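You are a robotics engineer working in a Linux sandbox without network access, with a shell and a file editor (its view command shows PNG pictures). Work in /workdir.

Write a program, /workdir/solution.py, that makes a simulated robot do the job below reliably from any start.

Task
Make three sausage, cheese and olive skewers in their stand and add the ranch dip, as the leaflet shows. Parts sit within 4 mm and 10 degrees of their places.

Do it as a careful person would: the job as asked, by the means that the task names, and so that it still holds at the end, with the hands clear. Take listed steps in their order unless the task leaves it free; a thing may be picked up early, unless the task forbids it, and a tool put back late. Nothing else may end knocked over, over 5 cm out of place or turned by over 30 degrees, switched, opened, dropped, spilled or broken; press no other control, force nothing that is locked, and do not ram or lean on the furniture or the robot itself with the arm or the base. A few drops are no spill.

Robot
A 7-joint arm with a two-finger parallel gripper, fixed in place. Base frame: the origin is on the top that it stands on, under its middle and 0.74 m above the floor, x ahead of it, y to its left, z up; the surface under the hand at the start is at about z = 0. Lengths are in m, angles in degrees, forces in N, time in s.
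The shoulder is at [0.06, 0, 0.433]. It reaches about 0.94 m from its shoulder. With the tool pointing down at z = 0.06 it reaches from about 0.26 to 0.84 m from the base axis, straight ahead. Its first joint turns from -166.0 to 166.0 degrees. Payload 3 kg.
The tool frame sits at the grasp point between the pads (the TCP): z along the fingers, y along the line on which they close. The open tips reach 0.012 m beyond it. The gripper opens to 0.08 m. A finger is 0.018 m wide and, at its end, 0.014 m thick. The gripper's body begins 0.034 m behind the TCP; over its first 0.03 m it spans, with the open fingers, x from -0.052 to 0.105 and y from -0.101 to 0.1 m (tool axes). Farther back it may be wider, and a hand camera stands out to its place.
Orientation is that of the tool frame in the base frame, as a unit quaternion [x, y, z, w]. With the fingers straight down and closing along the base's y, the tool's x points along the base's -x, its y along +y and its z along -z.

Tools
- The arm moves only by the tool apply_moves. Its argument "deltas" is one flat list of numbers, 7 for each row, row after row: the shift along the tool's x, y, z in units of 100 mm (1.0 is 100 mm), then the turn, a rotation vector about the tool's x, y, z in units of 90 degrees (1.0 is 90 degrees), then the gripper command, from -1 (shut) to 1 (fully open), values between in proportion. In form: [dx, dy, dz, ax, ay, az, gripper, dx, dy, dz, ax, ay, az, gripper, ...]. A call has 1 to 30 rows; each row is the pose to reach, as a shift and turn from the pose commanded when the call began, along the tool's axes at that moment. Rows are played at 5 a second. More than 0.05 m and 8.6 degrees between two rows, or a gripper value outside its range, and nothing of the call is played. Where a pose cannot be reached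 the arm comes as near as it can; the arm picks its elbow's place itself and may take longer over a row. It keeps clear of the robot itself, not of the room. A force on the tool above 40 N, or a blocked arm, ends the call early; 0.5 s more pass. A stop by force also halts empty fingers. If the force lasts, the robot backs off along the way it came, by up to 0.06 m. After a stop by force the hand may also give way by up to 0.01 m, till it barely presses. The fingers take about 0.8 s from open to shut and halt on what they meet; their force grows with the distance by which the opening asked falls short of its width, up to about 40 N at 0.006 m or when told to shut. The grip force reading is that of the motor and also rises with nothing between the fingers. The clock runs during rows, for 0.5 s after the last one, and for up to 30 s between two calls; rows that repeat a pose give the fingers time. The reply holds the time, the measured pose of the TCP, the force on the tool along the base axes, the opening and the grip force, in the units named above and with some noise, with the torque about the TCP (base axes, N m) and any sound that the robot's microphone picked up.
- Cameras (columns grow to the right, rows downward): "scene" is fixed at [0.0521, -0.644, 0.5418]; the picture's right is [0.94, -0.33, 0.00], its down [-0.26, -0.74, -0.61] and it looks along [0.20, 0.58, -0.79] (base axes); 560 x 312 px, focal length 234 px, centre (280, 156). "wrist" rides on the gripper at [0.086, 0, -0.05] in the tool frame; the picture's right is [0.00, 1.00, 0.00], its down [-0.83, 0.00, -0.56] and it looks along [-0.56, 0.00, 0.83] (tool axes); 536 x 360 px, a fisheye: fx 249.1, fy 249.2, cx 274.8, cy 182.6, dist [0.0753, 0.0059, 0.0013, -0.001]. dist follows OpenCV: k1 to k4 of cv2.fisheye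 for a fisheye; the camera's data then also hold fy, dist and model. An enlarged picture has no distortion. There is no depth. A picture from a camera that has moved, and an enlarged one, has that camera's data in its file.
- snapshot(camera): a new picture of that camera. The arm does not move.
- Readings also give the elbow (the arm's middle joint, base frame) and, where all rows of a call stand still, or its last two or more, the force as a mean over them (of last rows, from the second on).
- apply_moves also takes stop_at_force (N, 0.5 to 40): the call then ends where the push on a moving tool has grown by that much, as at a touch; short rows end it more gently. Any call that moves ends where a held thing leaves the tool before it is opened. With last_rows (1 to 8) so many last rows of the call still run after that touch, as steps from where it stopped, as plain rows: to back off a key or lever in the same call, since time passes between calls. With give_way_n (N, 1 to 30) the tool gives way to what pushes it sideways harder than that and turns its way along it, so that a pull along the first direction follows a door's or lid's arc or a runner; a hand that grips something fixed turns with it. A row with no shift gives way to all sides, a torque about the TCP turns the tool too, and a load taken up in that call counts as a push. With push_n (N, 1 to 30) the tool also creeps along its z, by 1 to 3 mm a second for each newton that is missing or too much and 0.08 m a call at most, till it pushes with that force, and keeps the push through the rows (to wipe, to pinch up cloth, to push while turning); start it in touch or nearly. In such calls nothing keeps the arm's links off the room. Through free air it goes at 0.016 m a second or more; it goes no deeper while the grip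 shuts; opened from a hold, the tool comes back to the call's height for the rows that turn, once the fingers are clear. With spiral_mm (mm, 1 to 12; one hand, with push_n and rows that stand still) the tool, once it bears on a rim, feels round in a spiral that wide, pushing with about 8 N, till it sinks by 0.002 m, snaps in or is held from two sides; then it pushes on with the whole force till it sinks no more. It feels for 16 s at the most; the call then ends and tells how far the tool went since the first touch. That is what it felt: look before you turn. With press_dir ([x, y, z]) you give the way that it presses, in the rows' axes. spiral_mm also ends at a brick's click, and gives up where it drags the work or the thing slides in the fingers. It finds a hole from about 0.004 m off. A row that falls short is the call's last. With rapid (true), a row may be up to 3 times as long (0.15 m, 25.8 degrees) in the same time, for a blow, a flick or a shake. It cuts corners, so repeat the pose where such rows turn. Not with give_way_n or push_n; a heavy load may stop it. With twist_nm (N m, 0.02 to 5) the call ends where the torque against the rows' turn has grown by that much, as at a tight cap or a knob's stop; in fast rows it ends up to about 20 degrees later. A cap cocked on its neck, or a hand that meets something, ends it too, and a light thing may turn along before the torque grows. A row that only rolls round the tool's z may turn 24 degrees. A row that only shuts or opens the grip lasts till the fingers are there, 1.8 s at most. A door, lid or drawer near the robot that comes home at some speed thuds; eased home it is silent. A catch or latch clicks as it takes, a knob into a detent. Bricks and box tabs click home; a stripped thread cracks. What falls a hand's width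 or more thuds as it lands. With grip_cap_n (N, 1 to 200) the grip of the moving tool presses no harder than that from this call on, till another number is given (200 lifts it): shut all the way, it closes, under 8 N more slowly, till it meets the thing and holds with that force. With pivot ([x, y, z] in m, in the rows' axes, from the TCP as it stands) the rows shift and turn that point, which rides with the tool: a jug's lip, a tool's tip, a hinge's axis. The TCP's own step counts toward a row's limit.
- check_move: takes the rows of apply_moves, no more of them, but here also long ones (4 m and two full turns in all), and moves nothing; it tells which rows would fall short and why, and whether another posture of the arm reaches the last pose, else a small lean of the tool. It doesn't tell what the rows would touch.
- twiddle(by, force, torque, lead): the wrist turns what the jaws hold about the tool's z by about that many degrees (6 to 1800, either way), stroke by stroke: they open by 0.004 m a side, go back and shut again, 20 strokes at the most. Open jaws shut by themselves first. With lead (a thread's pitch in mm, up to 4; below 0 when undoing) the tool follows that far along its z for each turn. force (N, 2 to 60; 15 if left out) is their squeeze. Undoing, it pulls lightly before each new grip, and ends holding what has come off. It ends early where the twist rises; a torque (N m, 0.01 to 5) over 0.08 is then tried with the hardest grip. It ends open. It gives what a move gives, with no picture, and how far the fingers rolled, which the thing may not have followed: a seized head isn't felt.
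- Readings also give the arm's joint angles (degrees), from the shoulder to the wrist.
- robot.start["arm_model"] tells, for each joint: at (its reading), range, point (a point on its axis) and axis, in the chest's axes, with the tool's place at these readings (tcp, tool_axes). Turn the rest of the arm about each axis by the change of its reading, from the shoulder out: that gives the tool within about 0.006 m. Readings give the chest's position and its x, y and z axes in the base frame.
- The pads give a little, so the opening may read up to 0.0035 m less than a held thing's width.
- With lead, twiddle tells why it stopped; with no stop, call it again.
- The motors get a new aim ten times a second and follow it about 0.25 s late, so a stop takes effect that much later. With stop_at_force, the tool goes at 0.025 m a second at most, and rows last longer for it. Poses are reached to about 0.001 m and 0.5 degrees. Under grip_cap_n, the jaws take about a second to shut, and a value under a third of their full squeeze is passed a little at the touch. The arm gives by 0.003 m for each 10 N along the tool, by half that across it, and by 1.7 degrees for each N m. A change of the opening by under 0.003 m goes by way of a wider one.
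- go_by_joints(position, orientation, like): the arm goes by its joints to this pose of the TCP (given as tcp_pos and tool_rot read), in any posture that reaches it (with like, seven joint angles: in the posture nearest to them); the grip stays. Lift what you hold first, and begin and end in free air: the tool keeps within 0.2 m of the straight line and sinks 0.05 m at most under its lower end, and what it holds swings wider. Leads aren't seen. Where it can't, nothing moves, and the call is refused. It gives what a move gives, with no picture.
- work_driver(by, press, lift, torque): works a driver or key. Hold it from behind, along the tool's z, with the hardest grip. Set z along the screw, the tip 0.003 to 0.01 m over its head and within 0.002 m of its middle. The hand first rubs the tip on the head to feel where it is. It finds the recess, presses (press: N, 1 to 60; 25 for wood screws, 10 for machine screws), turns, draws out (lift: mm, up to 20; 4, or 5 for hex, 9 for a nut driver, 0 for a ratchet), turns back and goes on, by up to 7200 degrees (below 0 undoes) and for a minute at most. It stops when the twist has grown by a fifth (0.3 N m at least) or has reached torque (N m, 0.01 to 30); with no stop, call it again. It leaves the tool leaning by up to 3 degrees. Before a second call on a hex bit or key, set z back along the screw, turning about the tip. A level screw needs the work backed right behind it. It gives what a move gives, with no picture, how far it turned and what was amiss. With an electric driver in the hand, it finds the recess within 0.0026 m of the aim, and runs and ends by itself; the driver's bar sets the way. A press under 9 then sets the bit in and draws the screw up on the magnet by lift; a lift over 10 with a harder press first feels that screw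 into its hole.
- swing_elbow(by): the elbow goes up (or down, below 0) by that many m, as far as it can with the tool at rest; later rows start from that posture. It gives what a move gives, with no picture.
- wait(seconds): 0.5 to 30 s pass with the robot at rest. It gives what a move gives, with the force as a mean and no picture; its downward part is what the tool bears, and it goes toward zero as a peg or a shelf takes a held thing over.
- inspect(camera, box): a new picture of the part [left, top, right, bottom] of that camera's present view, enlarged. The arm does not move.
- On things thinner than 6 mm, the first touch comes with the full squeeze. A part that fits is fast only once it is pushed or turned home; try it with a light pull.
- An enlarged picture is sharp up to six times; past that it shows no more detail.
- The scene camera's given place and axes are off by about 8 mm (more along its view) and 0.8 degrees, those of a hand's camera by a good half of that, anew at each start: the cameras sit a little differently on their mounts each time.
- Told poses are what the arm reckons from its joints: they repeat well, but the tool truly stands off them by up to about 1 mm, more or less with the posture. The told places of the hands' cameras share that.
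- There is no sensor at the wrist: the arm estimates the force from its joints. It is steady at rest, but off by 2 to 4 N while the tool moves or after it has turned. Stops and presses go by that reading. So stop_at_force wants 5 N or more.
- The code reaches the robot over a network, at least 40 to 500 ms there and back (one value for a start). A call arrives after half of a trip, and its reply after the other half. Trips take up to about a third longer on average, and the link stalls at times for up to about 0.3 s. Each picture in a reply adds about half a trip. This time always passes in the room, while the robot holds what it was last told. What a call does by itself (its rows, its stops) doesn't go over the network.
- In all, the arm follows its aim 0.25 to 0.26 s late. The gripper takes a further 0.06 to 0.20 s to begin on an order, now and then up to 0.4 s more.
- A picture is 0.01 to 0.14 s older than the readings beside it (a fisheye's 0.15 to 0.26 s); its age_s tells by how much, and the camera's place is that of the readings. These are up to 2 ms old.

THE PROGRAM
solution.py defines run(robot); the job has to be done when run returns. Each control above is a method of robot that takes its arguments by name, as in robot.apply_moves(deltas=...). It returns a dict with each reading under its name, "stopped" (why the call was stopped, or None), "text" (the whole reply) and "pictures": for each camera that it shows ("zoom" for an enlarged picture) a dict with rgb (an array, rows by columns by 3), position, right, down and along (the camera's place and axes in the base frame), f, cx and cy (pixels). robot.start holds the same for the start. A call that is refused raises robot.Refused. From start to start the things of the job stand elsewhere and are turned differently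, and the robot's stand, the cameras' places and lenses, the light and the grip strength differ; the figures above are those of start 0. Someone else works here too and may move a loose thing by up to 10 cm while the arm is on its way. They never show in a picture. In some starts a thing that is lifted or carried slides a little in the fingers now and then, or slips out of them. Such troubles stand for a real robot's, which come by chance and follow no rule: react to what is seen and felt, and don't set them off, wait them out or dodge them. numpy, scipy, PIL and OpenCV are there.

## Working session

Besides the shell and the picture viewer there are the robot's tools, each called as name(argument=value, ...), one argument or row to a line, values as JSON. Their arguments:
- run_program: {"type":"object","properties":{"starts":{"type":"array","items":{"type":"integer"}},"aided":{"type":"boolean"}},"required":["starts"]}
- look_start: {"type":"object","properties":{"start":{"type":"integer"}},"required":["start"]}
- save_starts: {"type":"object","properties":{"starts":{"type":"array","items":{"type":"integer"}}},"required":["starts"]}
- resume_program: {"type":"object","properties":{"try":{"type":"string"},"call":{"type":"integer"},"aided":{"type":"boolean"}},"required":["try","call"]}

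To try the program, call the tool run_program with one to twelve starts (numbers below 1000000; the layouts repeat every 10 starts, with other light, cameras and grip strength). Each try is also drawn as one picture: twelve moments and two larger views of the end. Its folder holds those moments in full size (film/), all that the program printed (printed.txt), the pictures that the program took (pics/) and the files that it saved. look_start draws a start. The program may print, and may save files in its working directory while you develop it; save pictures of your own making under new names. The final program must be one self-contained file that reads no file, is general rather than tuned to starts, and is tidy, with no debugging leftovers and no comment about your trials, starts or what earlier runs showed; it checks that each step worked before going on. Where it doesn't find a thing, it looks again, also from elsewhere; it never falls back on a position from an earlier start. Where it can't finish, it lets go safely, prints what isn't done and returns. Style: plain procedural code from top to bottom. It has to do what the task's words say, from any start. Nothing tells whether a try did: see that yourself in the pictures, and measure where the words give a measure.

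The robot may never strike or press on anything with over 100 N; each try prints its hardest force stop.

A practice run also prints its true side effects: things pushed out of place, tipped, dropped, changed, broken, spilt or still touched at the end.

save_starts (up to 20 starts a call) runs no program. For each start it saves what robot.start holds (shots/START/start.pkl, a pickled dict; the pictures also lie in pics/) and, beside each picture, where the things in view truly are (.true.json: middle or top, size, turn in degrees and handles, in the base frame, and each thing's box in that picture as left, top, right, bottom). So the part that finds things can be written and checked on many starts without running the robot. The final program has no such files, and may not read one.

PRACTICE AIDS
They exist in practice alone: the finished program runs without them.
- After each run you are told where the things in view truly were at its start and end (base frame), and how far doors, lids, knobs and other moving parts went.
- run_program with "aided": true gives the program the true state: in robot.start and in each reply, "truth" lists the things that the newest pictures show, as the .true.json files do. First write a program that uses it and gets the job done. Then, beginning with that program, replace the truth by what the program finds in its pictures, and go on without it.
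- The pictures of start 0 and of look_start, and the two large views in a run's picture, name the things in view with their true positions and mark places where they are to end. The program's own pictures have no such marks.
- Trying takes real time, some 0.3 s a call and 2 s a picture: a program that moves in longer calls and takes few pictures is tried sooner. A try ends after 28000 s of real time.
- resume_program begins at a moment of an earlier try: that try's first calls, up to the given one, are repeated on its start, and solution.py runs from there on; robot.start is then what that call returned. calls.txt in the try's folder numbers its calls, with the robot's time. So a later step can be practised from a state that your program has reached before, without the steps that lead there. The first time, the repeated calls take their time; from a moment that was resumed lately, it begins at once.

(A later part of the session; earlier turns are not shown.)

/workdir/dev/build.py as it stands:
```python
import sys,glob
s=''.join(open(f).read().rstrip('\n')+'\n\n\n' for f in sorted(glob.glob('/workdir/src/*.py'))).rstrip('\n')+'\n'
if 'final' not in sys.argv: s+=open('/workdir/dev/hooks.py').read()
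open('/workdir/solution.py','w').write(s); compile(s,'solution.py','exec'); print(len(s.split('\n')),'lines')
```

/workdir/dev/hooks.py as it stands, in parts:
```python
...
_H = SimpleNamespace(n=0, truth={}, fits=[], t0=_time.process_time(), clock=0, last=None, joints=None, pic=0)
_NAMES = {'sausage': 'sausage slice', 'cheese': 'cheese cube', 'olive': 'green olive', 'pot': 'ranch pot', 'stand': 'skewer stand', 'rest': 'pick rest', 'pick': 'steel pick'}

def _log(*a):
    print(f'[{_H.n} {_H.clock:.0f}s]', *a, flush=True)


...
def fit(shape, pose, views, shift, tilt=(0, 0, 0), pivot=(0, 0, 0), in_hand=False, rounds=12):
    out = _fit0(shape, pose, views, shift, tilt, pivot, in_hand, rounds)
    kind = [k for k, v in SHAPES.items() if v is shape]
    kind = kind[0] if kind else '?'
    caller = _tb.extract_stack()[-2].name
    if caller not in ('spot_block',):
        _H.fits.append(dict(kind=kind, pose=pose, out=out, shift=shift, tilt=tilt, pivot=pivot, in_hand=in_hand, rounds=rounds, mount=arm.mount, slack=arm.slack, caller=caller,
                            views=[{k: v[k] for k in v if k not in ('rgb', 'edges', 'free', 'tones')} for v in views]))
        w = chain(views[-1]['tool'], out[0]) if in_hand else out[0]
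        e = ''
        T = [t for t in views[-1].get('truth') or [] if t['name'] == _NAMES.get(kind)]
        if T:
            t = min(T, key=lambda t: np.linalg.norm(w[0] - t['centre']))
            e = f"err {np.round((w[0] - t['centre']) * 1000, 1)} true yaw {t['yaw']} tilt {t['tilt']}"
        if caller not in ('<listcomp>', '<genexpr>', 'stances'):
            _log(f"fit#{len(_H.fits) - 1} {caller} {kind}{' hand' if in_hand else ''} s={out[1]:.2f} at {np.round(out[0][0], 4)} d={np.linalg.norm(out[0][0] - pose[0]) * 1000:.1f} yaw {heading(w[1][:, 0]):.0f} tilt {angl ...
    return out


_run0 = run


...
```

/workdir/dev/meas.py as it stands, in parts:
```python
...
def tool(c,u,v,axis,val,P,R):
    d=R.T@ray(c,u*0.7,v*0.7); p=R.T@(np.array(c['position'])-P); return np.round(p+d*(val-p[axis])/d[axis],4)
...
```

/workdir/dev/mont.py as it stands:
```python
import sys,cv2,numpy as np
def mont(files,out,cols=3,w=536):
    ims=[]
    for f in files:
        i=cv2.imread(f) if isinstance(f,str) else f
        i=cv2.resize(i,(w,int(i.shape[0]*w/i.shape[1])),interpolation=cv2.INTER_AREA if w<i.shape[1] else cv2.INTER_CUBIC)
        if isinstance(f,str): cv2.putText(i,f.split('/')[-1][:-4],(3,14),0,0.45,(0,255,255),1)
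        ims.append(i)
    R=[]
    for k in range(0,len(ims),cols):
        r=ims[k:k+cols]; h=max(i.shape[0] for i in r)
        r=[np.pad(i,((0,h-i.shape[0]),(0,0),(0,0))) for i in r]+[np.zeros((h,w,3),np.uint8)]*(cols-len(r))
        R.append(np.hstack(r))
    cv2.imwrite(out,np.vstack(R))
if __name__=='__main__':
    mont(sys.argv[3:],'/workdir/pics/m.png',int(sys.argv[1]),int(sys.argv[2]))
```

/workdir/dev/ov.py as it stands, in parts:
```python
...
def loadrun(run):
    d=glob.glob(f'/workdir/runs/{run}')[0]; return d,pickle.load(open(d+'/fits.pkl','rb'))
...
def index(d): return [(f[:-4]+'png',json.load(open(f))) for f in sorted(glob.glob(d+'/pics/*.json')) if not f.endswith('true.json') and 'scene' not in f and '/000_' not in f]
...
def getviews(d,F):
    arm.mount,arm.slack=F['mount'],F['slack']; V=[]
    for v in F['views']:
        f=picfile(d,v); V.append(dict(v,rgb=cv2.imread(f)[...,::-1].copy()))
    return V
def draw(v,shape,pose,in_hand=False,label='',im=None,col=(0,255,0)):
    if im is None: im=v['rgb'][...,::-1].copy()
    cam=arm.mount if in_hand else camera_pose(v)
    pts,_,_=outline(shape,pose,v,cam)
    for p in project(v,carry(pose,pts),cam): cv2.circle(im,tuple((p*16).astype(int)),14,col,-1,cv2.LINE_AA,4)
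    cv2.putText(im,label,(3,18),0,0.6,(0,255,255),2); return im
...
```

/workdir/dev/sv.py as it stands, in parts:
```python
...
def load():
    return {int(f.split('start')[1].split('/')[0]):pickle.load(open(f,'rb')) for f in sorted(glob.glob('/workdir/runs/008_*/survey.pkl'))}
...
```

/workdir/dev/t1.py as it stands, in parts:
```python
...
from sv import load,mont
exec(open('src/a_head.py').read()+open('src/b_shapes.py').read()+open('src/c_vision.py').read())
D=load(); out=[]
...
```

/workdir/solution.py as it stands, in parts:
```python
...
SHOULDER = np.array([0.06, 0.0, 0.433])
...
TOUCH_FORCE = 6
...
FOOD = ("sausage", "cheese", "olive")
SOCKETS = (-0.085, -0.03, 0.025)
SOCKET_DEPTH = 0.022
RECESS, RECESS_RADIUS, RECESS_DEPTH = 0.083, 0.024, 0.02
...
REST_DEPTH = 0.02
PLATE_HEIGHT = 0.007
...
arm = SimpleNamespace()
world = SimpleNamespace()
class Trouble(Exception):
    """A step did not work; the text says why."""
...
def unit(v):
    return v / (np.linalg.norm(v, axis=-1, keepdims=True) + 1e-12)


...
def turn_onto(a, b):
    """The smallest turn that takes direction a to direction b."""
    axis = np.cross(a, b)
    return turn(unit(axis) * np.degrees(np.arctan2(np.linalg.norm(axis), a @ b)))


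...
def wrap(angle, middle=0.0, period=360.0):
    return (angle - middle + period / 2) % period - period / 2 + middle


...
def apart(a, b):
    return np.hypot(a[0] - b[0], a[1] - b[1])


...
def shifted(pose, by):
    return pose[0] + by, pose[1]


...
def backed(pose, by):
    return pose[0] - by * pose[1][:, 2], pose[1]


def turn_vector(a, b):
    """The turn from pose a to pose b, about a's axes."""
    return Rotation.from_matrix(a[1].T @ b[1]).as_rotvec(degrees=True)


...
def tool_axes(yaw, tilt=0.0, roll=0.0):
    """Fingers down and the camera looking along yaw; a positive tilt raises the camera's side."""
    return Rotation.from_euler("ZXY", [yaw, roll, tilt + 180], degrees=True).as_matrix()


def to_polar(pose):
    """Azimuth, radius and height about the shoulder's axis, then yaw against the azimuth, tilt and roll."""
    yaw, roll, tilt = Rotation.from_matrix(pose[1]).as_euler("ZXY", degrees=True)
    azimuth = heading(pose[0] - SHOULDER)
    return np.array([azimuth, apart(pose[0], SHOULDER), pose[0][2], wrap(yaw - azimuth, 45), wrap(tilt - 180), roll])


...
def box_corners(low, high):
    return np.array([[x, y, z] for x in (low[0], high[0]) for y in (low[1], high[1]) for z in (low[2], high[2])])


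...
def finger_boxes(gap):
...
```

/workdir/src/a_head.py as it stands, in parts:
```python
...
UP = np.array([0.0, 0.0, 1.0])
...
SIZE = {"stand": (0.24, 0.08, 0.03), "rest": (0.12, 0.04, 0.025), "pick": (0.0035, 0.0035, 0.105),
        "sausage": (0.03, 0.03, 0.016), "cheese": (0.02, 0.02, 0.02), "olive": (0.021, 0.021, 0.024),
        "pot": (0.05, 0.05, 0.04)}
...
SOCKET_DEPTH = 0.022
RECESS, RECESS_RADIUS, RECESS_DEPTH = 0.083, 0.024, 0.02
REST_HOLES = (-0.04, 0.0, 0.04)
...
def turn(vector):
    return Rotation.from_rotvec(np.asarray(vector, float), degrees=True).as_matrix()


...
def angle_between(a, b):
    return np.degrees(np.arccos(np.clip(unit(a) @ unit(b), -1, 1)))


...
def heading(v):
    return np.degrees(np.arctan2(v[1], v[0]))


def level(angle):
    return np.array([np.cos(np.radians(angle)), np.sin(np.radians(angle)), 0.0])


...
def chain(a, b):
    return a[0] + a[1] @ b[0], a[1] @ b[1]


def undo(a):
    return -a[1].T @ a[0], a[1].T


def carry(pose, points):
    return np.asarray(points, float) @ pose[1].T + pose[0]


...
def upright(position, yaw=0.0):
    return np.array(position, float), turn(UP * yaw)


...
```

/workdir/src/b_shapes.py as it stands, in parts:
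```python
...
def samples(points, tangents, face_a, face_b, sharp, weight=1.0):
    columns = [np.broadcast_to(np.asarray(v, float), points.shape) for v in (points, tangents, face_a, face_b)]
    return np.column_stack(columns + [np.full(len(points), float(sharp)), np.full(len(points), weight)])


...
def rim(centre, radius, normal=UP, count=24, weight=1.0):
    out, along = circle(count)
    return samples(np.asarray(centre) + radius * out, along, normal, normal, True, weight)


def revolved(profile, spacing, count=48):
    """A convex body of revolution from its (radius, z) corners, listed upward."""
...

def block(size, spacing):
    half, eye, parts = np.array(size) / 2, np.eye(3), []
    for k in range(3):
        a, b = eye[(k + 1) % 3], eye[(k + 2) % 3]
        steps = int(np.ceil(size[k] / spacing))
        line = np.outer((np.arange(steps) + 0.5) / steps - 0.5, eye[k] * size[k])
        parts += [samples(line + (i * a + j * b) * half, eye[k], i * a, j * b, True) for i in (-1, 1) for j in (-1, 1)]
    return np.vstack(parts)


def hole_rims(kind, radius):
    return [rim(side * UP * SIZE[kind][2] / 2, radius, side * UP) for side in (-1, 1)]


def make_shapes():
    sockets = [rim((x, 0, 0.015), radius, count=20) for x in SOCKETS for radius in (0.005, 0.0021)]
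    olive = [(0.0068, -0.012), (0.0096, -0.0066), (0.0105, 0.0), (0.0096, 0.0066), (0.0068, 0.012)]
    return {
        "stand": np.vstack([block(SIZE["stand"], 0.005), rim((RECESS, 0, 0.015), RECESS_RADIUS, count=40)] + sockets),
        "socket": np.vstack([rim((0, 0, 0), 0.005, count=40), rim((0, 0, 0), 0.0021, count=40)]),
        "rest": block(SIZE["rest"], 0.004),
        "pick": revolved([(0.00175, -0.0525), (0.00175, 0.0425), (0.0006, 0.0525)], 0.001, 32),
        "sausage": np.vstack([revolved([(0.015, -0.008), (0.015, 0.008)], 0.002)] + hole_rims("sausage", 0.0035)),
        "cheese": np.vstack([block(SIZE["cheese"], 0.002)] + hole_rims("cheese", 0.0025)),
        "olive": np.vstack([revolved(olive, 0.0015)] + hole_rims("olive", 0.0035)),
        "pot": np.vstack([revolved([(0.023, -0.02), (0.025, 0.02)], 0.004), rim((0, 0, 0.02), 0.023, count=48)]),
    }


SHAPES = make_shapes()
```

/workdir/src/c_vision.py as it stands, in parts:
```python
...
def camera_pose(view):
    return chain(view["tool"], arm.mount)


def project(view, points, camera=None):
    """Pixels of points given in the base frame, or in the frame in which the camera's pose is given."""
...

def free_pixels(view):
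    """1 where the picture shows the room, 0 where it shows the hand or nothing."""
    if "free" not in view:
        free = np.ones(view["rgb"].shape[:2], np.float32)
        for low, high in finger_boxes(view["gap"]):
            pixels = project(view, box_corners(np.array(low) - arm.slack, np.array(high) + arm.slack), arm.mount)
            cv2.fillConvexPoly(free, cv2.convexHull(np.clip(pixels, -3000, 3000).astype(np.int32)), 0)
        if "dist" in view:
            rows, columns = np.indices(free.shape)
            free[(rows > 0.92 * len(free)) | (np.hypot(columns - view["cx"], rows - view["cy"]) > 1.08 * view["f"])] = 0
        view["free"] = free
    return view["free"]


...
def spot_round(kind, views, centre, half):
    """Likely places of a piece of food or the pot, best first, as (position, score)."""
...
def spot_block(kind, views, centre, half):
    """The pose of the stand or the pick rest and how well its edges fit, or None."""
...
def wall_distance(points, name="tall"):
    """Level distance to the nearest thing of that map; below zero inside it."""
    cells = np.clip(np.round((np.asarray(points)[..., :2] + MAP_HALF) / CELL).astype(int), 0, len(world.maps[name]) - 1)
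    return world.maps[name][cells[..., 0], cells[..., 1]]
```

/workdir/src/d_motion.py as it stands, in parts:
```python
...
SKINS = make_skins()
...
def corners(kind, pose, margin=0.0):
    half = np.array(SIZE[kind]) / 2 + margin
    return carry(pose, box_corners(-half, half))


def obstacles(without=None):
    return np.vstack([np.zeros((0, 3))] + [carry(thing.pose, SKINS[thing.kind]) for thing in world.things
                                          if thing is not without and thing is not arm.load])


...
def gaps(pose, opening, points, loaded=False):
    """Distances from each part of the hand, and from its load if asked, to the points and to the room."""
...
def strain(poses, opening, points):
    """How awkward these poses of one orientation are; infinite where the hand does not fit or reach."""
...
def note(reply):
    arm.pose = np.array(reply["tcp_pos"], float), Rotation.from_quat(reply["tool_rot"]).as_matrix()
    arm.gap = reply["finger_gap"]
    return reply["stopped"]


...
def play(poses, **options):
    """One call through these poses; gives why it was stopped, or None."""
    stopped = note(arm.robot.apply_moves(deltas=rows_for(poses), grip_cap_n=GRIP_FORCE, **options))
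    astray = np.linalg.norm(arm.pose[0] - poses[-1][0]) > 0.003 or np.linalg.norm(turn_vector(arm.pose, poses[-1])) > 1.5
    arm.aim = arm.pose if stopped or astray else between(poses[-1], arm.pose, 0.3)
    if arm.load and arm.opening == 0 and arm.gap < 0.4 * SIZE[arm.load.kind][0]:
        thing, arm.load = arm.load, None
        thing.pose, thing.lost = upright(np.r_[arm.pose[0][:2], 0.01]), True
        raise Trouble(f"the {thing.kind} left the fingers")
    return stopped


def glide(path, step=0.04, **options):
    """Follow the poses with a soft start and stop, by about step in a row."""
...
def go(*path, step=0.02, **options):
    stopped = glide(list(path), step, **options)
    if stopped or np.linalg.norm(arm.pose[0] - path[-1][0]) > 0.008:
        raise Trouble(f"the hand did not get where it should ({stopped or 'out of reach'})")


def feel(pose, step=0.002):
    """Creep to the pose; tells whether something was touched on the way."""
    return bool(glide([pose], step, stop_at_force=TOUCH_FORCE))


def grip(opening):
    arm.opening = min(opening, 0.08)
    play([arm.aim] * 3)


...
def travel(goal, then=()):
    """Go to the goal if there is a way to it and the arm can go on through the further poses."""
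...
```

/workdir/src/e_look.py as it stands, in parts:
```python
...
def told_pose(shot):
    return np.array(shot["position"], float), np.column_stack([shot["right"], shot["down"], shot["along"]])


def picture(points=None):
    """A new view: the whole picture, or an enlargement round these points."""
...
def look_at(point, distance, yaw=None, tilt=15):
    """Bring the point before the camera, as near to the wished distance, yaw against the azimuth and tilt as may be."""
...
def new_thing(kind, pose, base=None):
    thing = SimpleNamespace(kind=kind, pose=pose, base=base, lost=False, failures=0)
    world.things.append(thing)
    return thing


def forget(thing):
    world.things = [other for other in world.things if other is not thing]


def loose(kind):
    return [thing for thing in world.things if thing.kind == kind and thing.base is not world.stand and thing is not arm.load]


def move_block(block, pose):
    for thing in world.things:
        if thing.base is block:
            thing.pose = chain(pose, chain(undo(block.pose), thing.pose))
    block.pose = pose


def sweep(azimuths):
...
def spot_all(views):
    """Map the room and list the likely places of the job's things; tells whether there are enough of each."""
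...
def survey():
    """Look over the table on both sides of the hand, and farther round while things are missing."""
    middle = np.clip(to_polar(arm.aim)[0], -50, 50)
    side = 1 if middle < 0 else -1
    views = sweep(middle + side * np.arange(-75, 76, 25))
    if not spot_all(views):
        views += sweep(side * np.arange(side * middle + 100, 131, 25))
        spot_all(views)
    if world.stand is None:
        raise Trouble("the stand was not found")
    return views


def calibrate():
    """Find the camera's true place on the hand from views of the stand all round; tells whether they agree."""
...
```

```bash
cd /workdir && python3 - <<'E'
s=open('src/b_shapes.py').read()
old=s[s.index('def block('):s.index('def hole_rims')]
new='''def block(size, spacing, rounding=0.0):
    inner, eye, parts = np.array(size) / 2 - rounding, np.eye(3), []
    for k in range(3):
        steps = int(np.ceil(size[k] / spacing))
        line = np.outer((np.arange(steps) + 0.5) / steps - 0.5, eye[k] * 2 * inner[k])
        for a, b in [(i * eye[k - 1], j * eye[k - 2]) for i in (-1, 1) for j in (-1, 1)]:
            for arc in ((0, 15, 30), (30, 45, 60), (60, 75, 90)) if rounding else ((0, 45, 90),):
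                face_a, out, face_b = (level(angle) @ [a, b, UP] for angle in arc)
                parts.append(samples(line + (a + b) * inner + rounding * out, eye[k], face_a, face_b, arc[1] == 45))
    return np.vstack(parts)


'''
s=s.replace(old,new)
s=s.replace("olive = [(0.0068, -0.012), (0.0096, -0.0066), (0.0105, 0.0), (0.0096, 0.0066), (0.0068, 0.012)]","olive = [(0.0068, -0.012), (0.0094, -0.007), (0.0104, 0.0), (0.0094, 0.007), (0.0068, 0.012)]")
s=s.replace('''"pot": np.vstack([revolved([(0.023, -0.02), (0.025, 0.02)], 0.004), rim((0, 0, 0.02), 0.023, count=48)]),''','''"pot": np.vstack([revolved([(0.0208, -0.02), (0.0248, 0.02)], 0.004), rim(UP * 0.02, 0.0227, count=48),
                          rim(UP * 0.0145, 0.0221, count=48)]),''')
open('src/b_shapes.py','w').write(s)
E
sed -i 's/= 0.083, 0.024, 0.02$/= 0.083, 0.024, 0.022/' src/a_head.py
cat > dev/t3.py <<'E'
import sys; sys.path.insert(0,'dev')
from ov import *
d,P=loadrun('010_start2')
def data(ks): return [(getviews(d,P['fits'][k]),P['fits'][k]['out'][0]) for k in ks]
for r in (0.0005,0.0008,0.001,0.0012,0.0015,0.002):
    sh=np.vstack([block(SIZE['cheese'],0.002,r)]+hole_rims('cheese',0.00245))
    print(r,[(np.round(p[0],4),round(s,2)) for V,p0 in data([22,23]) for p,s in [fit(sh,p0,V,0.003,(0,0,2),rounds=16)]])
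for kind,ks in (('olive',[16,17,18,19]),('pot',[12,13]),('sausage',[20,21])):
    print(kind,[(np.round(p[0],4),round(s,2)) for V,p0 in data(ks) for p,s in [fit(SHAPES[kind],p0,V,0.003,rounds=16)]])
out=[]
V,p=data([27])[0]; V2,p2=data([28])[0]; rest=fit(SHAPES['rest'],p,V+V2,0.001,(0,0,1))[0]
for v in (V[0],V2[0]): out.append(v['rgb'][...,::-1].copy())
for x in REST_HOLES:
    p0=chain(rest,upright((x,0,0.045)))
    q,s=fit(SHAPES['pick'],p0,V+V2,(0.0006,0.0006,0.002),(2.5,2.5,0),(0,0,-0.0425),rounds=16)
    print(np.round(q[0],4),np.round(carry(undo(rest),carry(q,UP*-0.0525)),4),round(angle_between(q[1][:,2],UP),1),round(s,2))
    for v,im in zip((V[0],V2[0]),out): draw(v,SHAPES['pick'][::3],q,im=im)
for V,p0 in data([14,15]):
    R=[(fit(SHAPES['olive'],(p0[0],turn(UP*y)@turn([0,90,0])),V,0.004,(20,8,0)),y) for y in range(0,180,45)]
    print([(y,round(r[1],2),np.round(r[0][0],4),round(heading(r[0][1][:,2])),round(angle_between(r[0][1][:,2],UP))) for r,y in R])
    out.append(draw(V[0],SHAPES['olive'],max(R,key=lambda t:t[0][1])[0][0]))
mont(out,'pics/m.png',4,480)
E
python3 dev/t3.py | sed 's/np.float64//g; s/array//g'
```

```text
0.0005 [(([ 0.2558, -0.4347,  0.0091]), (0.67)), (([ 0.2562, -0.4346,  0.0078]), (0.56))]
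0.0008 [(([ 0.256 , -0.4353,  0.0059]), (0.59)), (([ 0.2555, -0.4346,  0.0089]), (0.54))]
0.001 [(([ 0.256 , -0.4355,  0.0053]), (0.57)), (([ 0.255 , -0.4347,  0.0096]), (0.52))]
0.0012 [(([ 0.2558, -0.4348,  0.0095]), (0.52)), (([ 0.2546, -0.4347,  0.0102]), (0.51))]
0.0015 [(([ 0.2558, -0.4349,  0.0093]), (0.53)), (([ 0.2544, -0.4347,  0.0106]), (0.48))]
0.002 [(([ 0.2558, -0.4347,  0.0094]), (0.59)), (([ 0.2534, -0.4348,  0.0122]), (0.46))]
olive [(([ 0.1285, -0.3124,  0.0106]), (0.67)), (([ 0.1282, -0.3124,  0.0114]), (0.71)), (([ 0.4339, -0.4805,  0.018 ]), (0.73)), (([ 0.4343, -0.4803,  0.0178]), (0.71))]
pot [(([ 0.2735, -0.6014,  0.0183]), (0.71)), (([ 0.2731, -0.6017,  0.0187]), (0.57))]
sausage [(([ 0.14  , -0.1716,  0.0069]), (0.78)), (([ 0.1401, -0.1718,  0.0074]), (0.71))]
[ 0.1857 -0.3534  0.056 ] [-0.0401 -0.0005 -0.0073] 2.2 0.46
[ 0.1908 -0.3135  0.0561] [ 0.0001 -0.0005 -0.0073] 2.2 0.46
[ 0.1961 -0.2737  0.0561] [ 0.0403 -0.0005 -0.0072] 2.2 0.45
[(0, (0.3), ([ 0.3965, -0.4621,  0.0042]), 16, 86), (45, (0.15), ([ 0.3971, -0.4621,  0.0145]), 68, 89), (90, (0.72), ([ 0.3938, -0.4594,  0.0084]), 89, 98), (135, (0.22), ([ 0.3958, -0.4595,  0.015 ]), 161, 94)]
[(0, (0.23), ([ 0.3913, -0.4614,  0.0107]), -57, 95), (45, (0.29), ([ 0.3942, -0.4578,  0.0065]), 75, 106), (90, (0.71), ([ 0.3933, -0.4594,  0.0087]), 90, 97), (135, (0.4), ([ 0.3951, -0.4587,  0.0059]), 111, 67)]
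```

View /workdir/pics/m.png

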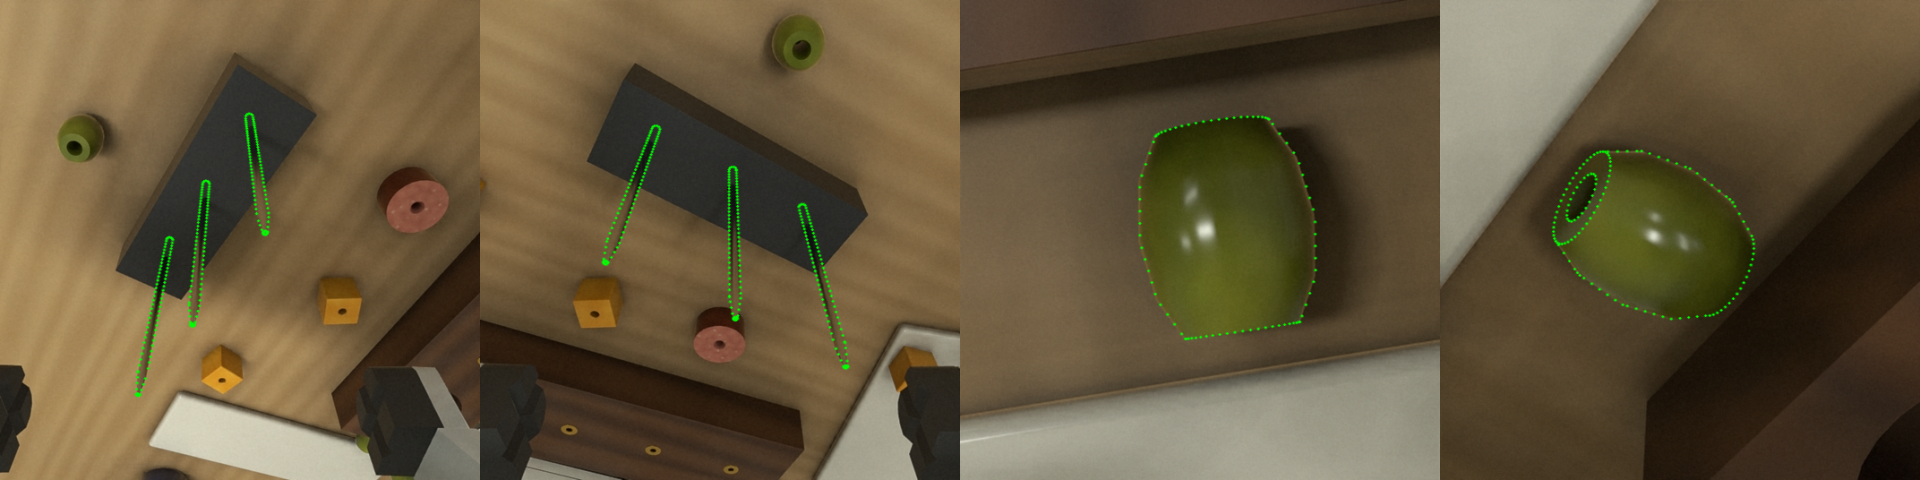

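```bash
cd /workdir && python3 - <<'E'
s=open('src/b_shapes.py').read()
s=s.replace('block(SIZE["cheese"], 0.002)] + hole_rims("cheese", 0.0025)','block(SIZE["cheese"], 0.002, 0.0006)] + hole_rims("cheese", 0.00245)')
s=s.replace('''    return {
        "stand"''','''    pick = revolved([(0.00175, -0.0525), (0.00175, 0.0425), (0.0006, 0.0525)], 0.001, 32)
    return {
        "stand"''')
s=s.replace('''        "pick": revolved([(0.00175, -0.0525), (0.00175, 0.0425), (0.0006, 0.0525)], 0.001, 32),
''','''        "pick": pick,
        "tip": pick[pick[:, 2] > 0.008],
''')
s=s.replace('''        "rest": block''','''        "recess": rim((0, 0, 0), RECESS_RADIUS, count=80),
        "rest": block''')
open('src/b_shapes.py','w').write(s)

s=open('src/c_vision.py').read()
s=s.replace('''def free_pixels(view):
    """1 where the picture shows the room, 0 where it shows the hand or nothing."""
    if "free" not in view:
        free = np.ones(view["rgb"].shape[:2], np.float32)
        for low, high in finger_boxes(view["gap"]):
            pixels = project(view, box_corners(np.array(low) - arm.slack, np.array(high) + arm.slack), arm.mount)
            cv2.fillConvexPoly(free, cv2.convexHull(np.clip(pixels, -3000, 3000).astype(np.int32)), 0)
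''','''def blank_out(image, pixels):
    cv2.fillConvexPoly(image, cv2.convexHull(np.clip(pixels, -3000, 3000).astype(np.int32)), 0)


def free_pixels(view):
    """1 where the picture shows the room, 0 where it shows the hand or nothing."""
    if "free" not in view:
        free = np.ones(view["rgb"].shape[:2], np.float32)
        for low, high in finger_boxes(view["gap"]):
            blank_out(free, project(view, box_corners(np.array(low) - arm.slack, np.array(high) + arm.slack), arm.mount))
''')
open('src/c_vision.py','w').write(s)

s=open('src/d_motion.py').read()
s=s.replace('''        thing.pose, thing.lost = upright(np.r_[arm.pose[0][:2], 0.01]), True
''','''        thing.pose, thing.failures = upright(np.r_[chain(arm.pose, arm.held)[0][:2], 0.01]), -1
''')
s=s.replace('''def feel(pose''','''def settle(pose, point):
    """Go to the pose, then take out the sideways miss that the arm's friction leaves at this point of the tool."""
    go(pose, step=0.01)
    for _ in range(3):
        miss = carry(pose, point) - carry(arm.pose, point)
        if np.hypot(*miss[:2]) < 0.0005:
            break
        play([shifted(arm.aim, 0.7 * miss)] * 2)


def feel(pose''')
open('src/d_motion.py','w').write(s)

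s=open('src/e_look.py').read()
s=s.replace("pose=pose, base=base, lost=False, failures=0)","pose=pose, base=base, place=None, failures=0)")
s=s.replace("thing.base is not world.stand and","thing.place is None and")
s=s.replace('''def move_block(''','''def placed(kind, place):
    return next((thing for thing in world.things if thing.kind == kind and thing.place == place), None)


def free_places(kind):
    return [place for place in ((RECESS,) if kind == "pot" else SOCKETS) if not placed(kind, place)]


def seat(kind, place):
    """The pose of a thing that is in its place."""
    foot = {"pick": -SOCKET_DEPTH, "pot": -RECESS_DEPTH, "sausage": 0.0, "cheese": SIZE["sausage"][2],
            "olive": SIZE["sausage"][2] + SIZE["cheese"][2]}[kind]
    return chain(world.stand.pose, upright((place, 0, foot + (SIZE["stand"][2] + SIZE[kind][2]) / 2)))


def move_block(''')
s+='''def measure_block(block):
    """Measure the stand or the rest from where the hand is; tells whether it is still about where it was."""
    view = picture(corners(block.kind, block.pose, 0.006))
    pose, support = fit(SHAPES[block.kind], block.pose, [view], (0.003, 0.003, 0.001), (0, 0, 1.5), rounds=14)
    if support > 0.35:
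        move_block(block, pose)
    return support > 0.35


def find_block(block):
    """Look for the stand or the rest round its last place, from several sides if need be."""
    for yaw, distance in ((None, 0.28), (-60, 0.33), (60, 0.33)):
        look_at(block.pose[0], distance, yaw, 25)
        found = spot_block(block.kind, [picture()], block.pose[0], 0.28)
        if found and found[1] > 0.3:
            yaw = wrap(heading(found[0][1][:, 0]), heading(block.pose[1][:, 0]), 180 if block is world.rest else 360)
            move_block(block, upright(found[0][0], yaw))
            if measure_block(block):
                return
    raise Trouble(f"the {block.kind} was not found")


def add_spotted(view, centre, half):
    """Take in the food and the pot that the view shows round the centre; gives the things that it shows."""
    for thing in world.things:
        if thing.place is not None and thing.kind != "pick":
            blank_out(free_pixels(view), project(view, corners(thing.kind, thing.pose, 0.003)))
    shown = []
    for kind in FOOD + ("pot",):
        for place, score in spot_round(kind, [view], centre, half):
            known = [thing for thing in loose(kind) if apart(thing.pose[0], place) < 0.019 and score > 0.35]
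            if known:
                known[0].pose = np.r_[place[:2], known[0].pose[0][2]], known[0].pose[1]
                shown.append(known[0])
            elif score > 0.5 and wall_distance(place, "low") > 0 and free_places(kind):
                shown.append(new_thing(kind, upright(place)))
    return shown


def floor_height(point):
    for block in (world.stand, world.rest):
        if block and (abs(carry(undo(block.pose), point)) < np.array(SIZE[block.kind]) / 2)[:2].all():
            return SIZE[block.kind][2]
    return PLATE_HEIGHT if wall_distance(point, "flat") < 0 else 0.0


def standing(pose):
    return abs(pose[1][2, 2]) > 0.7


def turn_doubts(kind, pose, doubt):
    """How a thing on a level floor may be turned about its own axes."""
    if standing(pose):
        return 0, 0, doubt if kind == "cheese" else 0
    return doubt, min(doubt, 7) if kind == "olive" else 0, 0


def measure_piece(thing):
    """Measure a piece of food or the pot, standing or on its side; tells whether it is there."""
    kind, view = thing.kind, picture(corners(thing.kind, thing.pose, 0.008))
    spot, camera = np.r_[thing.pose[0][:2], 0.038 if kind == "pot" else 0.015], camera_pose(view)[0]
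    stances = [(turn(UP * yaw), SIZE[kind][2]) for yaw in ((0, 30, 60) if kind == "cheese" else (0,))]
    if kind != "pot":
        stances += [(turn(UP * yaw) @ turn([0, 90, 0]), SIZE[kind][0]) for yaw in range(0, 180, 30)]
    fits = []
    for axes, height in stances:
        share = (floor_height(spot) + height / 2 - spot[2]) / (camera[2] - spot[2])
        pose = (np.r_[spot[:2], height / 2 + floor_height(spot)] if kind == "pot" else spot + share * (camera - spot)), axes
        fits.append(fit(SHAPES[kind], pose, [view], (0.004, 0.004, 0.003), turn_doubts(kind, pose, 15)))
    pose = max(fits, key=lambda found: found[1])[0]
    choices = [pose]
    if kind == "cheese":
        yaw = heading(pose[1][:, 1])
        choices = [upright(pose[0], yaw)] + [(pose[0], turn(UP * (yaw + more)) @ turn([0, 90, 0])) for more in (0, 90)]
    pose, support = max([fit(SHAPES[kind], pose, [view], 0.001, turn_doubts(kind, pose, 2)) for pose in choices], key=lambda found: found[1])
    if support > 0.4:
        thing.pose, thing.views = pose, [view]
    return support > 0.4


def fit_pick(pose, views):
    """Fit the upper part of a pick that stands in a hole, and may lean in it."""
    pose, _ = fit(SHAPES["tip"], pose, views, (0.0004, 0.0004, 0.001), (2.2, 2.2, 0), UP * -0.042, rounds=16)
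    return fit(SHAPES["tip"], pose, views, (0.0003, 0.0003, 0.0006), (0.3, 0.3, 0), UP * -0.042)


def pick_picture(pose):
    return picture(carry(pose, box_corners((-0.008, -0.008, 0.008), (0.008, 0.008, 0.056))))


def measure_held():
    """Measure how the load sits in the fingers."""
    kind = arm.load.kind
    view = picture(corners(kind, chain(arm.pose, arm.held), 0.003))
    if kind == "pick":
        doubts = [((0.001, 0.0005, 0.001), (0.7, 2, 0)), ((0.003, 0.001, 0.008), (1.5, 8, 0))]
    else:
        spin = 1 if kind == "cheese" else 0
        doubts = [((0.001, 0.0007, 0.001), (1, 2, 3 * spin)), ((0.004, 0.001, 0.004), (4, 12, 15 * spin))]
    pivot = carry(undo(arm.held), (0, 0, 0.003))
    (pose, support), (slid, better) = [fit(SHAPES[kind], arm.held, [view], *doubt, pivot, True, 16) for doubt in doubts]
    if better > support + 0.03:
        pose, support = fit(SHAPES[kind], slid, [view], *doubts[0], pivot, True)
    if support < 0.25:
        raise Trouble(f"the {kind} could not be made out in the fingers")
    arm.held = pose


def search(kind):
    """Look round where a thing of this kind was last known, then over the whole table."""
    for yaw in (-45, 60):
        look_at(world.missed, 0.3, yaw, 25)
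        add_spotted(picture(), world.missed, 0.3)
        if loose(kind):
            return
    for view in sweep(world.azimuths):
        add_spotted(view, camera_pose(view)[0], 0.4)
    if not loose(kind):
        raise Trouble(f"no further {kind} was found")


def find_piece(kind):
    """The next loose thing of this kind, measured from close by."""
    for _ in range(8):
        if not loose(kind):
            search(kind)
        thing = min(loose(kind), key=lambda t: t.failures + apart(t.pose[0], arm.pose[0]))
        tries = max(thing.failures, 0)
        thing.failures = tries + 1
        look_at(thing.pose[0], 0.18, (0, 90, -60)[tries % 3], 20)
        if not any(shown is thing for shown in add_spotted(picture(), thing.pose[0], 0.16)):
            world.missed = thing.pose[0]
            forget(thing)
        elif measure_piece(thing):
            return thing
    raise Trouble(f"no {kind} could be made out")


def find_pick():
    """The next pick in the rest, measured from close by."""
    for attempt in range(8):
        if not loose("pick"):
            break
        thing = min(loose("pick"), key=lambda t: t.failures - apart(t.pose[0], SHOULDER))
        look_at(thing.pose[0] + UP * 0.02, 0.17, (0, 90, -60)[max(thing.failures, 0) % 3], 5)
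        thing.failures += 1
        if measure_block(world.rest):
            thing.views = [pick_picture(thing.pose)]
            pose, support = fit_pick(thing.pose, thing.views)
            if support > 0.25:
                thing.pose = pose
                return thing
        find_block(world.rest)
    raise Trouble("no pick was found")
'''
s=s.replace('''    if world.stand is None:
        raise Trouble("the stand was not found")
''','''    if world.stand is None:
        raise Trouble("the stand was not found")
    world.azimuths, world.missed = sorted(to_polar(view["tool"])[0] for view in views), world.stand.pose[0]
''')
open('src/e_look.py','w').write(s)
E
cat > src/f_task.py <<'E'
# ---------------------------------------------------------------- taking and placing

def placings(kind, held):
    """Ways to put a thing so held in a free place, as (cost, place, tool pose); food may be let go above its seat."""
    points, opening = obstacles(), SIZE[kind][0] + 0.01
    tip = seat("pick", 0)[0][2] + SIZE["pick"][2] / 2
    most = tip - 0.004 - seat(kind, 0)[0][2] - SIZE[kind][2] / 2 if kind in FOOD else 0.0
    for place in free_places(kind):
        found = []
        for yaw in range(0, 360, 90 if kind == "cheese" else 15):
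            for flip in (0, 180) if kind in FOOD else (0,):
                pose = chain(chain(seat(kind, place), (np.zeros(3), turn(UP * yaw) @ turn([flip, 0, 0]))), undo(held))
                if pose[1][2, 2] > 0:
                    continue
                low, drop = -0.001, most
                while drop - low > 0.001:
                    middle = max((low + drop) / 2, 0)
                    low, drop = (low, middle) if gaps(shifted(pose, UP * middle), opening, points).min() > 0.003 else (middle, drop)
                cost = strain([shifted(pose, UP * (drop + rise)) for rise in (0, 0.025, 0.05)], opening, points)
                if cost < np.inf:
                    found.append((cost + drop / 0.02, place, shifted(pose, UP * drop)))
        yield from sorted(found, key=lambda way: way[0])[:6]


def grasp_pose(thing, yaw, tilt, shy):
    """The tool's pose for a grasp; shy keeps the finger tips that much higher."""
    axes, (width, _, height) = tool_axes(yaw, tilt), SIZE[thing.kind]
    if thing.kind == "pick" and standing(thing.pose):
        return carry(thing.pose, UP * (height / 2 - 0.022 + shy)) - 0.003 * axes[:, 2], axes
    reach = carry((np.zeros(3), axes), box_corners(*finger_boxes(0)[0]))[:, 2].min()
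    if standing(thing.pose):
        tips, aside = (0.027 if thing.kind == "pot" else 0.005) - height / 2, 0.0
    else:
        tips, aside = 0.003 - width / 2, -0.003
    centre = thing.pose[0] + aside * level(yaw) - 0.005 * axes[:, 2]
    return np.r_[centre[:2], thing.pose[0][2] + tips + shy - reach], axes


def opening_for(thing, yaw):
    across = (carry(thing.pose, SKINS[thing.kind]) @ level(yaw + 90))
    return np.ptp(across) + (0.02 if thing.kind == "pick" else 0.012)


def grasps(thing):
    """Ways to grasp the thing as (yaw, tilt, shy), best first, counting how well it can then be put in its place."""
    kind, points, ways, ahead = thing.kind, obstacles(thing), [], {}
    if standing(thing.pose):
        own, turns, tilts = heading(thing.pose[1][:, 0]), range(0, 360, 15), (0, 10, -10, 20, -20, 30, 40)
    else:
        own, turns, tilts = heading(thing.pose[1][:, 2]), (0, 180, -15, 15, 165, 195), (-26, -22, -17, -10)
    for turned in turns:
        askew = abs(wrap(turned, period=90)) if kind == "cheese" or not standing(thing.pose) else 0
        for tilt in tilts:
            for shy in (0, 0.004):
                way = own + turned, tilt, shy
                pose = grasp_pose(thing, *way)
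                cost = strain([backed(pose, back) for back in (0, 0.025, 0.05)], opening_for(thing, way[0]), points)
                if cost < np.inf:
                    ways.append((cost + 400 * shy + (4 + askew / 30 if askew else 0), way))
                    if cost < 1:
                        break
    ranked = []
    for cost, way in sorted(ways)[:40]:
        key = way[1:] + (round(way[0] - own) % 90 if kind == "cheese" else 0,)
        if key not in ahead and standing(thing.pose):
            held = chain(undo(grasp_pose(thing, *way)), upright(thing.pose[0], own))
            ahead[key] = next(placings(kind, held), (np.inf,))[0]
        ranked.append((cost + ahead.get(key, way[1] / 3), way))
    return [way for cost, way in sorted(ranked) if cost < np.inf]


def take(thing):
    """Grasp a thing that has just been measured, and lift it."""
    kind = thing.kind
    for way in grasps(thing)[:12]:
        arm.opening = min(opening_for(thing, way[0]), 0.08)
        if travel(backed(grasp_pose(thing, *way), 0.05), [grasp_pose(thing, *way)]):
            break
    else:
        raise Trouble(f"there is no room to grasp the {kind}")
    views = thing.views + [pick_picture(thing.pose) if kind == "pick" else picture(corners(kind, thing.pose, 0.004))]
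    if kind == "pick":
        pose, _ = fit_pick(thing.pose, views)
    else:
        pose, _ = fit(SHAPES[kind], thing.pose, views, (0.001, 0.001, 0.002), turn_doubts(kind, thing.pose, 2))
    pose, support = fit(SHAPES["tip" if kind == "pick" else kind], pose, views[1:], (0.0005, 0.0005, 0))
    thing.views = []
    if support < 0.25:
        raise Trouble(f"the {kind} is not where it was")
    thing.pose = pose
    grasp = grasp_pose(thing, *way)
    if glide([backed(grasp, 0.03), grasp], 0.004, stop_at_force=TOUCH_FORCE + 1) and np.linalg.norm(arm.pose[0] - grasp[0]) > 0.003:
        go(backed(grasp, 0.05))
        raise Trouble(f"the hand met something on its way down to the {kind}")
    width = arm.opening
    grip(0)
    if not 0.4 * SIZE[kind][0] < arm.gap < 1.5 * SIZE[kind][0]:
        grip(width)
        go(backed(grasp, 0.05))
        raise Trouble(f"the fingers missed the {kind}")
    position, axes = chain(undo(arm.pose), thing.pose)
    if kind != "cheese":
        sideways = unit(np.cross(axes[:, 2], np.cross([0, 1, 0], axes[:, 2])))
        axes = np.column_stack([np.cross(sideways, axes[:, 2]), sideways, axes[:, 2]])
    if kind != "cheese" or abs(wrap(way[0] - heading(thing.pose[1][:, 1]), period=90)) < 8:
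        nearest = np.argmax(abs(axes[1]))
        axes = turn_onto(axes[:, nearest] * np.sign(axes[1, nearest]), np.array([0.0, 1.0, 0.0])) @ axes
    arm.load, arm.held, thing.base = thing, (position * (1, 0, 1), axes), None
    if kind == "pick":
        go(shifted(arm.aim, thing.pose[1][:, 2] * (REST_DEPTH + 0.004)), shifted(arm.aim, UP * 0.045), step=0.008)
    else:
        go(backed(shifted(grasp, UP * 0.003), 0.04), step=0.012)
    measure_held()


def aligned(position):
    """The tool's pose, turned the least, that holds the load upright at this position; cheese is square with the stand."""
    axes = arm.aim[1] @ arm.held[1]
    fix = turn_onto(axes[:, 2] * np.sign(axes[2, 2]), UP)
    if arm.load.kind == "cheese":
        fix = turn(UP * wrap(heading(world.stand.pose[1][:, 0]) - heading(fix @ axes[:, 0]), period=90)) @ fix
    return position - fix @ arm.aim[1] @ arm.held[0], fix @ arm.aim[1]


def lower_end():
    """The middle of the load's lower end, in the tool's frame."""
    side = np.sign((arm.aim[1] @ arm.held[1])[2, 2])
    return carry(arm.held, -side * UP * SIZE[arm.load.kind][2] / 2)


def carry_over():
    """Carry the load over a free place; gives that place and the height above the seat at which to let go."""
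    kind = arm.load.kind
    for _, place, pose in placings(kind, arm.held):
        middle = chain(pose, arm.held)[0]
        top = seat("pick", place)[0][2] + SIZE["pick"][2] / 2 + 0.035 if kind in FOOD else SIZE["stand"][2] + 0.025
        if travel(shifted(pose, UP * (top + SIZE[kind][2] / 2 - middle[2])), [pose]):
            if not measure_block(world.stand):
                find_block(world.stand)
                raise Trouble("the stand is not where it was")
            return place, middle[2] - seat(kind, place)[0][2]
    raise Trouble(f"there is no room to put the {kind} in its place")


def measure_opening(name, place):
    """Measure a socket or the recess closely and shift the stand to it."""
    mouth = chain(world.stand.pose, upright((place, 0, SIZE["stand"][2] / 2)))
    pose, support = fit(SHAPES[name], mouth, [picture(carry(mouth, 1.2 * SHAPES[name][:, :3]))], (0.001, 0.001, 0))
    if support < 0.25:
        find_block(world.stand)
        raise Trouble(f"the {name} is not where it was")
    move_block(world.stand, shifted(world.stand.pose, pose[0] - mouth[0]))


def load_height(place):
    return chain(arm.pose, arm.held)[0][2] - seat(arm.load.kind, place)[0][2]


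def let_go(opening):
    thing, arm.load = arm.load, None
    thing.pose = chain(arm.pose, arm.held)
    grip(opening)
    return thing


def insert_pick():
    place, _ = carry_over()
    measure_opening("socket", place)
    measure_held()
    home = aligned(seat("pick", place)[0])
    settle(shifted(home, UP * (SOCKET_DEPTH + 0.004)), lower_end())
    if feel(shifted(arm.aim, UP * -0.011), 0.0015):
        play([arm.aim] * 10, push_n=8, spiral_mm=4, press_dir=[float(v) for v in -UP @ arm.aim[1]])
        arm.aim = arm.pose
    if load_height(place) < SOCKET_DEPTH - 0.003:
        feel(shifted(arm.aim, UP * -(load_height(place) + 0.002)))
    if load_height(place) > 0.004:
        go(shifted(arm.aim, UP * 0.035), step=0.008)
        raise Trouble("the pick did not go into the socket")
    return place


def thread():
    kind, tries = arm.load.kind, arm.load.misses
    place, drop = carry_over()
    pick, home = placed("pick", place), aligned(seat(kind, place)[0])
    tip, views = carry(pick.pose, UP * SIZE["pick"][2] / 2), []
    for side in (-0.03, 0.03):
        if travel((tip - home[1] @ (0.012, side, 0.058), home[1])):
            views.append(pick_picture(seat("pick", place)))
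    pose, support = fit_pick(seat("pick", place), views or [pick_picture(seat("pick", place))])
    if support < 0.25:
        find_block(world.stand)
        raise Trouble("the pick could not be made out")
    pick.pose, tip = pose, carry(pose, UP * SIZE["pick"][2] / 2)
    go(shifted(aligned(tip), UP * (SIZE[kind][2] / 2 + 0.015)))
    measure_held()
    aside = (0, 0, 0.0015, -0.0015)[tries % 4] * level(heading(arm.aim[1][:, 1]) - 90)
    settle(aligned(tip + aside + UP * (SIZE[kind][2] / 2 + 0.004)), lower_end())
    before, home = arm.aim, aligned(seat(kind, place)[0] + UP * drop)
    if feel(shifted(before, UP * -0.015), 0.0015):
        arm.load.misses += 1
        go(shifted(before, UP * 0.02), step=0.008)
        raise Trouble(f"the {kind} did not go onto the pick")
    glide([shifted(home, UP * min(0.008, arm.aim[0][2] - home[0][2])), home], 0.003, stop_at_force=TOUCH_FORCE)
    return place


def lower_pot():
    place, _ = carry_over()
    measure_opening("recess", place)
    measure_held()
    home = aligned(seat("pot", place)[0])
    settle(shifted(home, UP * (RECESS_DEPTH + 0.003)), lower_end())
    feel(shifted(arm.aim, UP * -(load_height(place) + 0.0005)))
    if load_height(place) > 0.004:
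        go(shifted(arm.aim, UP * 0.035), step=0.008)
        raise Trouble("the pot did not go into the recess")
    return place


def is_seated(kind, place):
    """Look whether a thing of this kind is in this place, from a second side if need be; gives its pose or None."""
    pose = seat(kind, place)
    for again in (False, True):
        if again:
            look_at(pose[0], 0.17, wrap(to_polar(arm.aim)[3] + 70, 45), 5)
            if not measure_block(world.stand):
                find_block(world.stand)
            pose = seat(kind, place)
        if kind == "pick":
            found, support = fit_pick(pose, [pick_picture(pose)])
        else:
            found, support = fit(SHAPES[kind], pose, [picture(corners(kind, pose, 0.004))], (0.0015, 0.0015, 0.001), (1, 1, 6 * (kind == "cheese")))
        if support > 0.28:
            return found
    return None


def deliver():
    """Put the load in a free place, let go, draw back and see that it is there."""
    kind = arm.load.kind
    place = insert_pick() if kind == "pick" else lower_pot() if kind == "pot" else thread()
    thing = let_go(arm.gap + 0.01)
    thing.pose = seat(kind, place)
    go(shifted(arm.aim, UP * 0.06), step=0.012)
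    pose = is_seated(kind, place)
    if pose is None:
        thing.failures = -1
        raise Trouble(f"the {kind} is not in its place")
    thing.pose, thing.base, thing.place = pose, world.stand, place


def set_down():
    """Stand the load on a free spot of the table or of the empty rest, as upright as there is room for."""
    kind, points, ways = arm.load.kind, obstacles(), []
    azimuth, opening = to_polar(arm.aim)[0], arm.gap + 0.012
    spots = [SHOULDER * (1, 1, 0) + radius * level(azimuth + more) for more in range(-40, 41, 10) for radius in (0.26, 0.32, 0.38, 0.44, 0.5)]
    spots = [spot for spot in spots if min(wall_distance(spot, name) for name in world.maps) > 0.04
             and np.hypot(*(points - spot)[:, :2].T).min() > SIZE[kind][0] / 2 + 0.025]
    spots = sorted(spots, key=lambda spot: apart(spot, arm.pose[0]))[:10]
    if world.rest and kind in FOOD:
        spots += [carry(world.rest.pose, (x, 0, SIZE["rest"][2] / 2)) for x in (-0.02, 0.02)]
    under = np.vstack([carry(arm.held, SHAPES[kind][:, :3])] + [box_corners(*box) for box in finger_boxes(arm.gap)[:2]])
    for tilt in range(-20, 61, 5):
        lean = 90 - abs(90 - angle_between(tool_axes(0, tilt) @ arm.held[1][:, 2], UP))
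        for spot in spots if lean < 40 else ():
            for yaw in range(-90, 181, 30):
                axes = tool_axes(heading(spot - SHOULDER) + yaw, tilt)
                pose = spot - (axes @ arm.held[0]) * (1, 1, 0) - UP * (under @ axes[2]).min(), axes
                cost = strain([shifted(pose, UP * rise) for rise in (0.001, 0.04)], opening, points)
                ways.append((cost + lean / 3 + apart(spot, arm.pose[0]), pose))
    for cost, pose in sorted(ways, key=lambda way: way[0])[:15]:
        if cost < np.inf and travel(shifted(pose, UP * 0.04), [pose]):
            go(shifted(pose, UP * 0.008), step=0.008)
            feel(shifted(pose, UP * -0.0005), 0.0015)
            let_go(opening).failures = -1
            go(shifted(backed(arm.aim, 0.02), UP * 0.01), shifted(backed(arm.aim, 0.02), UP * 0.05), step=0.008)
            return
    raise Trouble(f"there is no room to put the {kind} down")


# ---------------------------------------------------------------- the job

def begin(robot):
    arm.robot, arm.load, arm.opening, arm.slack = robot, None, 0.08, 0.005
    note(robot.wait(seconds=0.5))
    arm.aim, arm.lens = arm.pose, robot.snapshot(camera="wrist")["pictures"]["wrist"]
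    arm.mount = arm.told_mount = chain(undo(arm.pose), told_pose(arm.lens))
    world.random, world.things = np.random.default_rng(0), []


def prepare():
    """Survey the table, calibrate the camera and list the things."""
    views = survey()
    for attempt in range(3):
        if calibrate():
            break
        find_block(world.stand)
    else:
        raise Trouble("the camera could not be calibrated on the stand")
    stand, arm.slack = world.stand, 0.0012
    spot_all(views)
    forget(world.stand)
    world.stand = stand
    world.things.append(stand)


def add_one(kind):
    """Get one more thing of this kind into its place, trying again after what goes wrong."""
    for attempt in range(10):
        try:
            if arm.load is None:
                thing = find_pick() if kind == "pick" else find_piece(kind)
                take(thing)
                if kind in FOOD and not standing(thing.pose):
                    set_down()
                    continue
            deliver()
            return
        except Trouble as why:
            print(f"Trying again: {why}.")
    raise Trouble(f"a {kind} could not be put in its place")


def run(robot):
    begin(robot)
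    prepare()
    for kind in ("pick",) + FOOD + ("pot",):
        while free_places(kind):
            add_one(kind)
    look_at(world.stand.pose[0], 0.28)
E
sed -i 's/place=None, failures=0)/place=None, failures=0, misses=0, views=[])/' src/e_look.py
python3 - <<'E'
s=open('/workdir/dev/hooks.py').read()
s=s.replace("_NAMES = {","_NAMES = {'tip': 'steel pick', ")
s=s.replace("if caller not in ('<listcomp>', '<genexpr>', 'stances'):","if caller not in ('<listcomp>', '<genexpr>', 'calibrate') and not (caller == 'measure_piece' and np.size(shift) == 3) and not (caller == 'fit_pick' and rounds == 16):")
s=s.replace('''_run0 = run
''','''def _wrap(name, after=None):
    f = globals()[name]

    def g(*a, **k):
        out = f(*a, **k)
        if after: after(out, *a)
        return out
    globals()[name] = g


_P = lambda pose: np.round(to_polar(pose), 3).tolist()
_wrap('calibrate', lambda out: _log('calibrated', out, np.round((arm.mount[0] - arm.told_mount[0]) * 1000, 1), np.round(turn_vector(arm.told_mount, arm.mount), 2)))
_wrap('grasps', lambda out, t: _log('GRASPS', t.kind, np.round(t.pose[0], 3), len(out), np.round(out[:2], 3).tolist()))
_wrap('carry_over', lambda out: _log('OVER', np.round(out, 4), _P(arm.pose), _H.joints))
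_wrap('settle', lambda out, pose, point: _log('settle miss', np.round((carry(arm.pose, point) - carry(pose, point)) * 1000, 1)))
_wrap('let_go', lambda out, o: _log('LET GO', out.kind, np.round(out.pose[0], 4), 'tcp z', round(arm.pose[0][2], 4)))
_wrap('prepare', lambda out: _log('things', [(t.kind, *np.round(t.pose[0][:2], 3).tolist()) for t in world.things]))
_run0 = run
''')
open('/workdir/dev/hooks.py','w').write(s)
E
python3 dev/build.py; python3 -m pyflakes solution.py 2>/dev/null | head
```

```text
1398 lines
```

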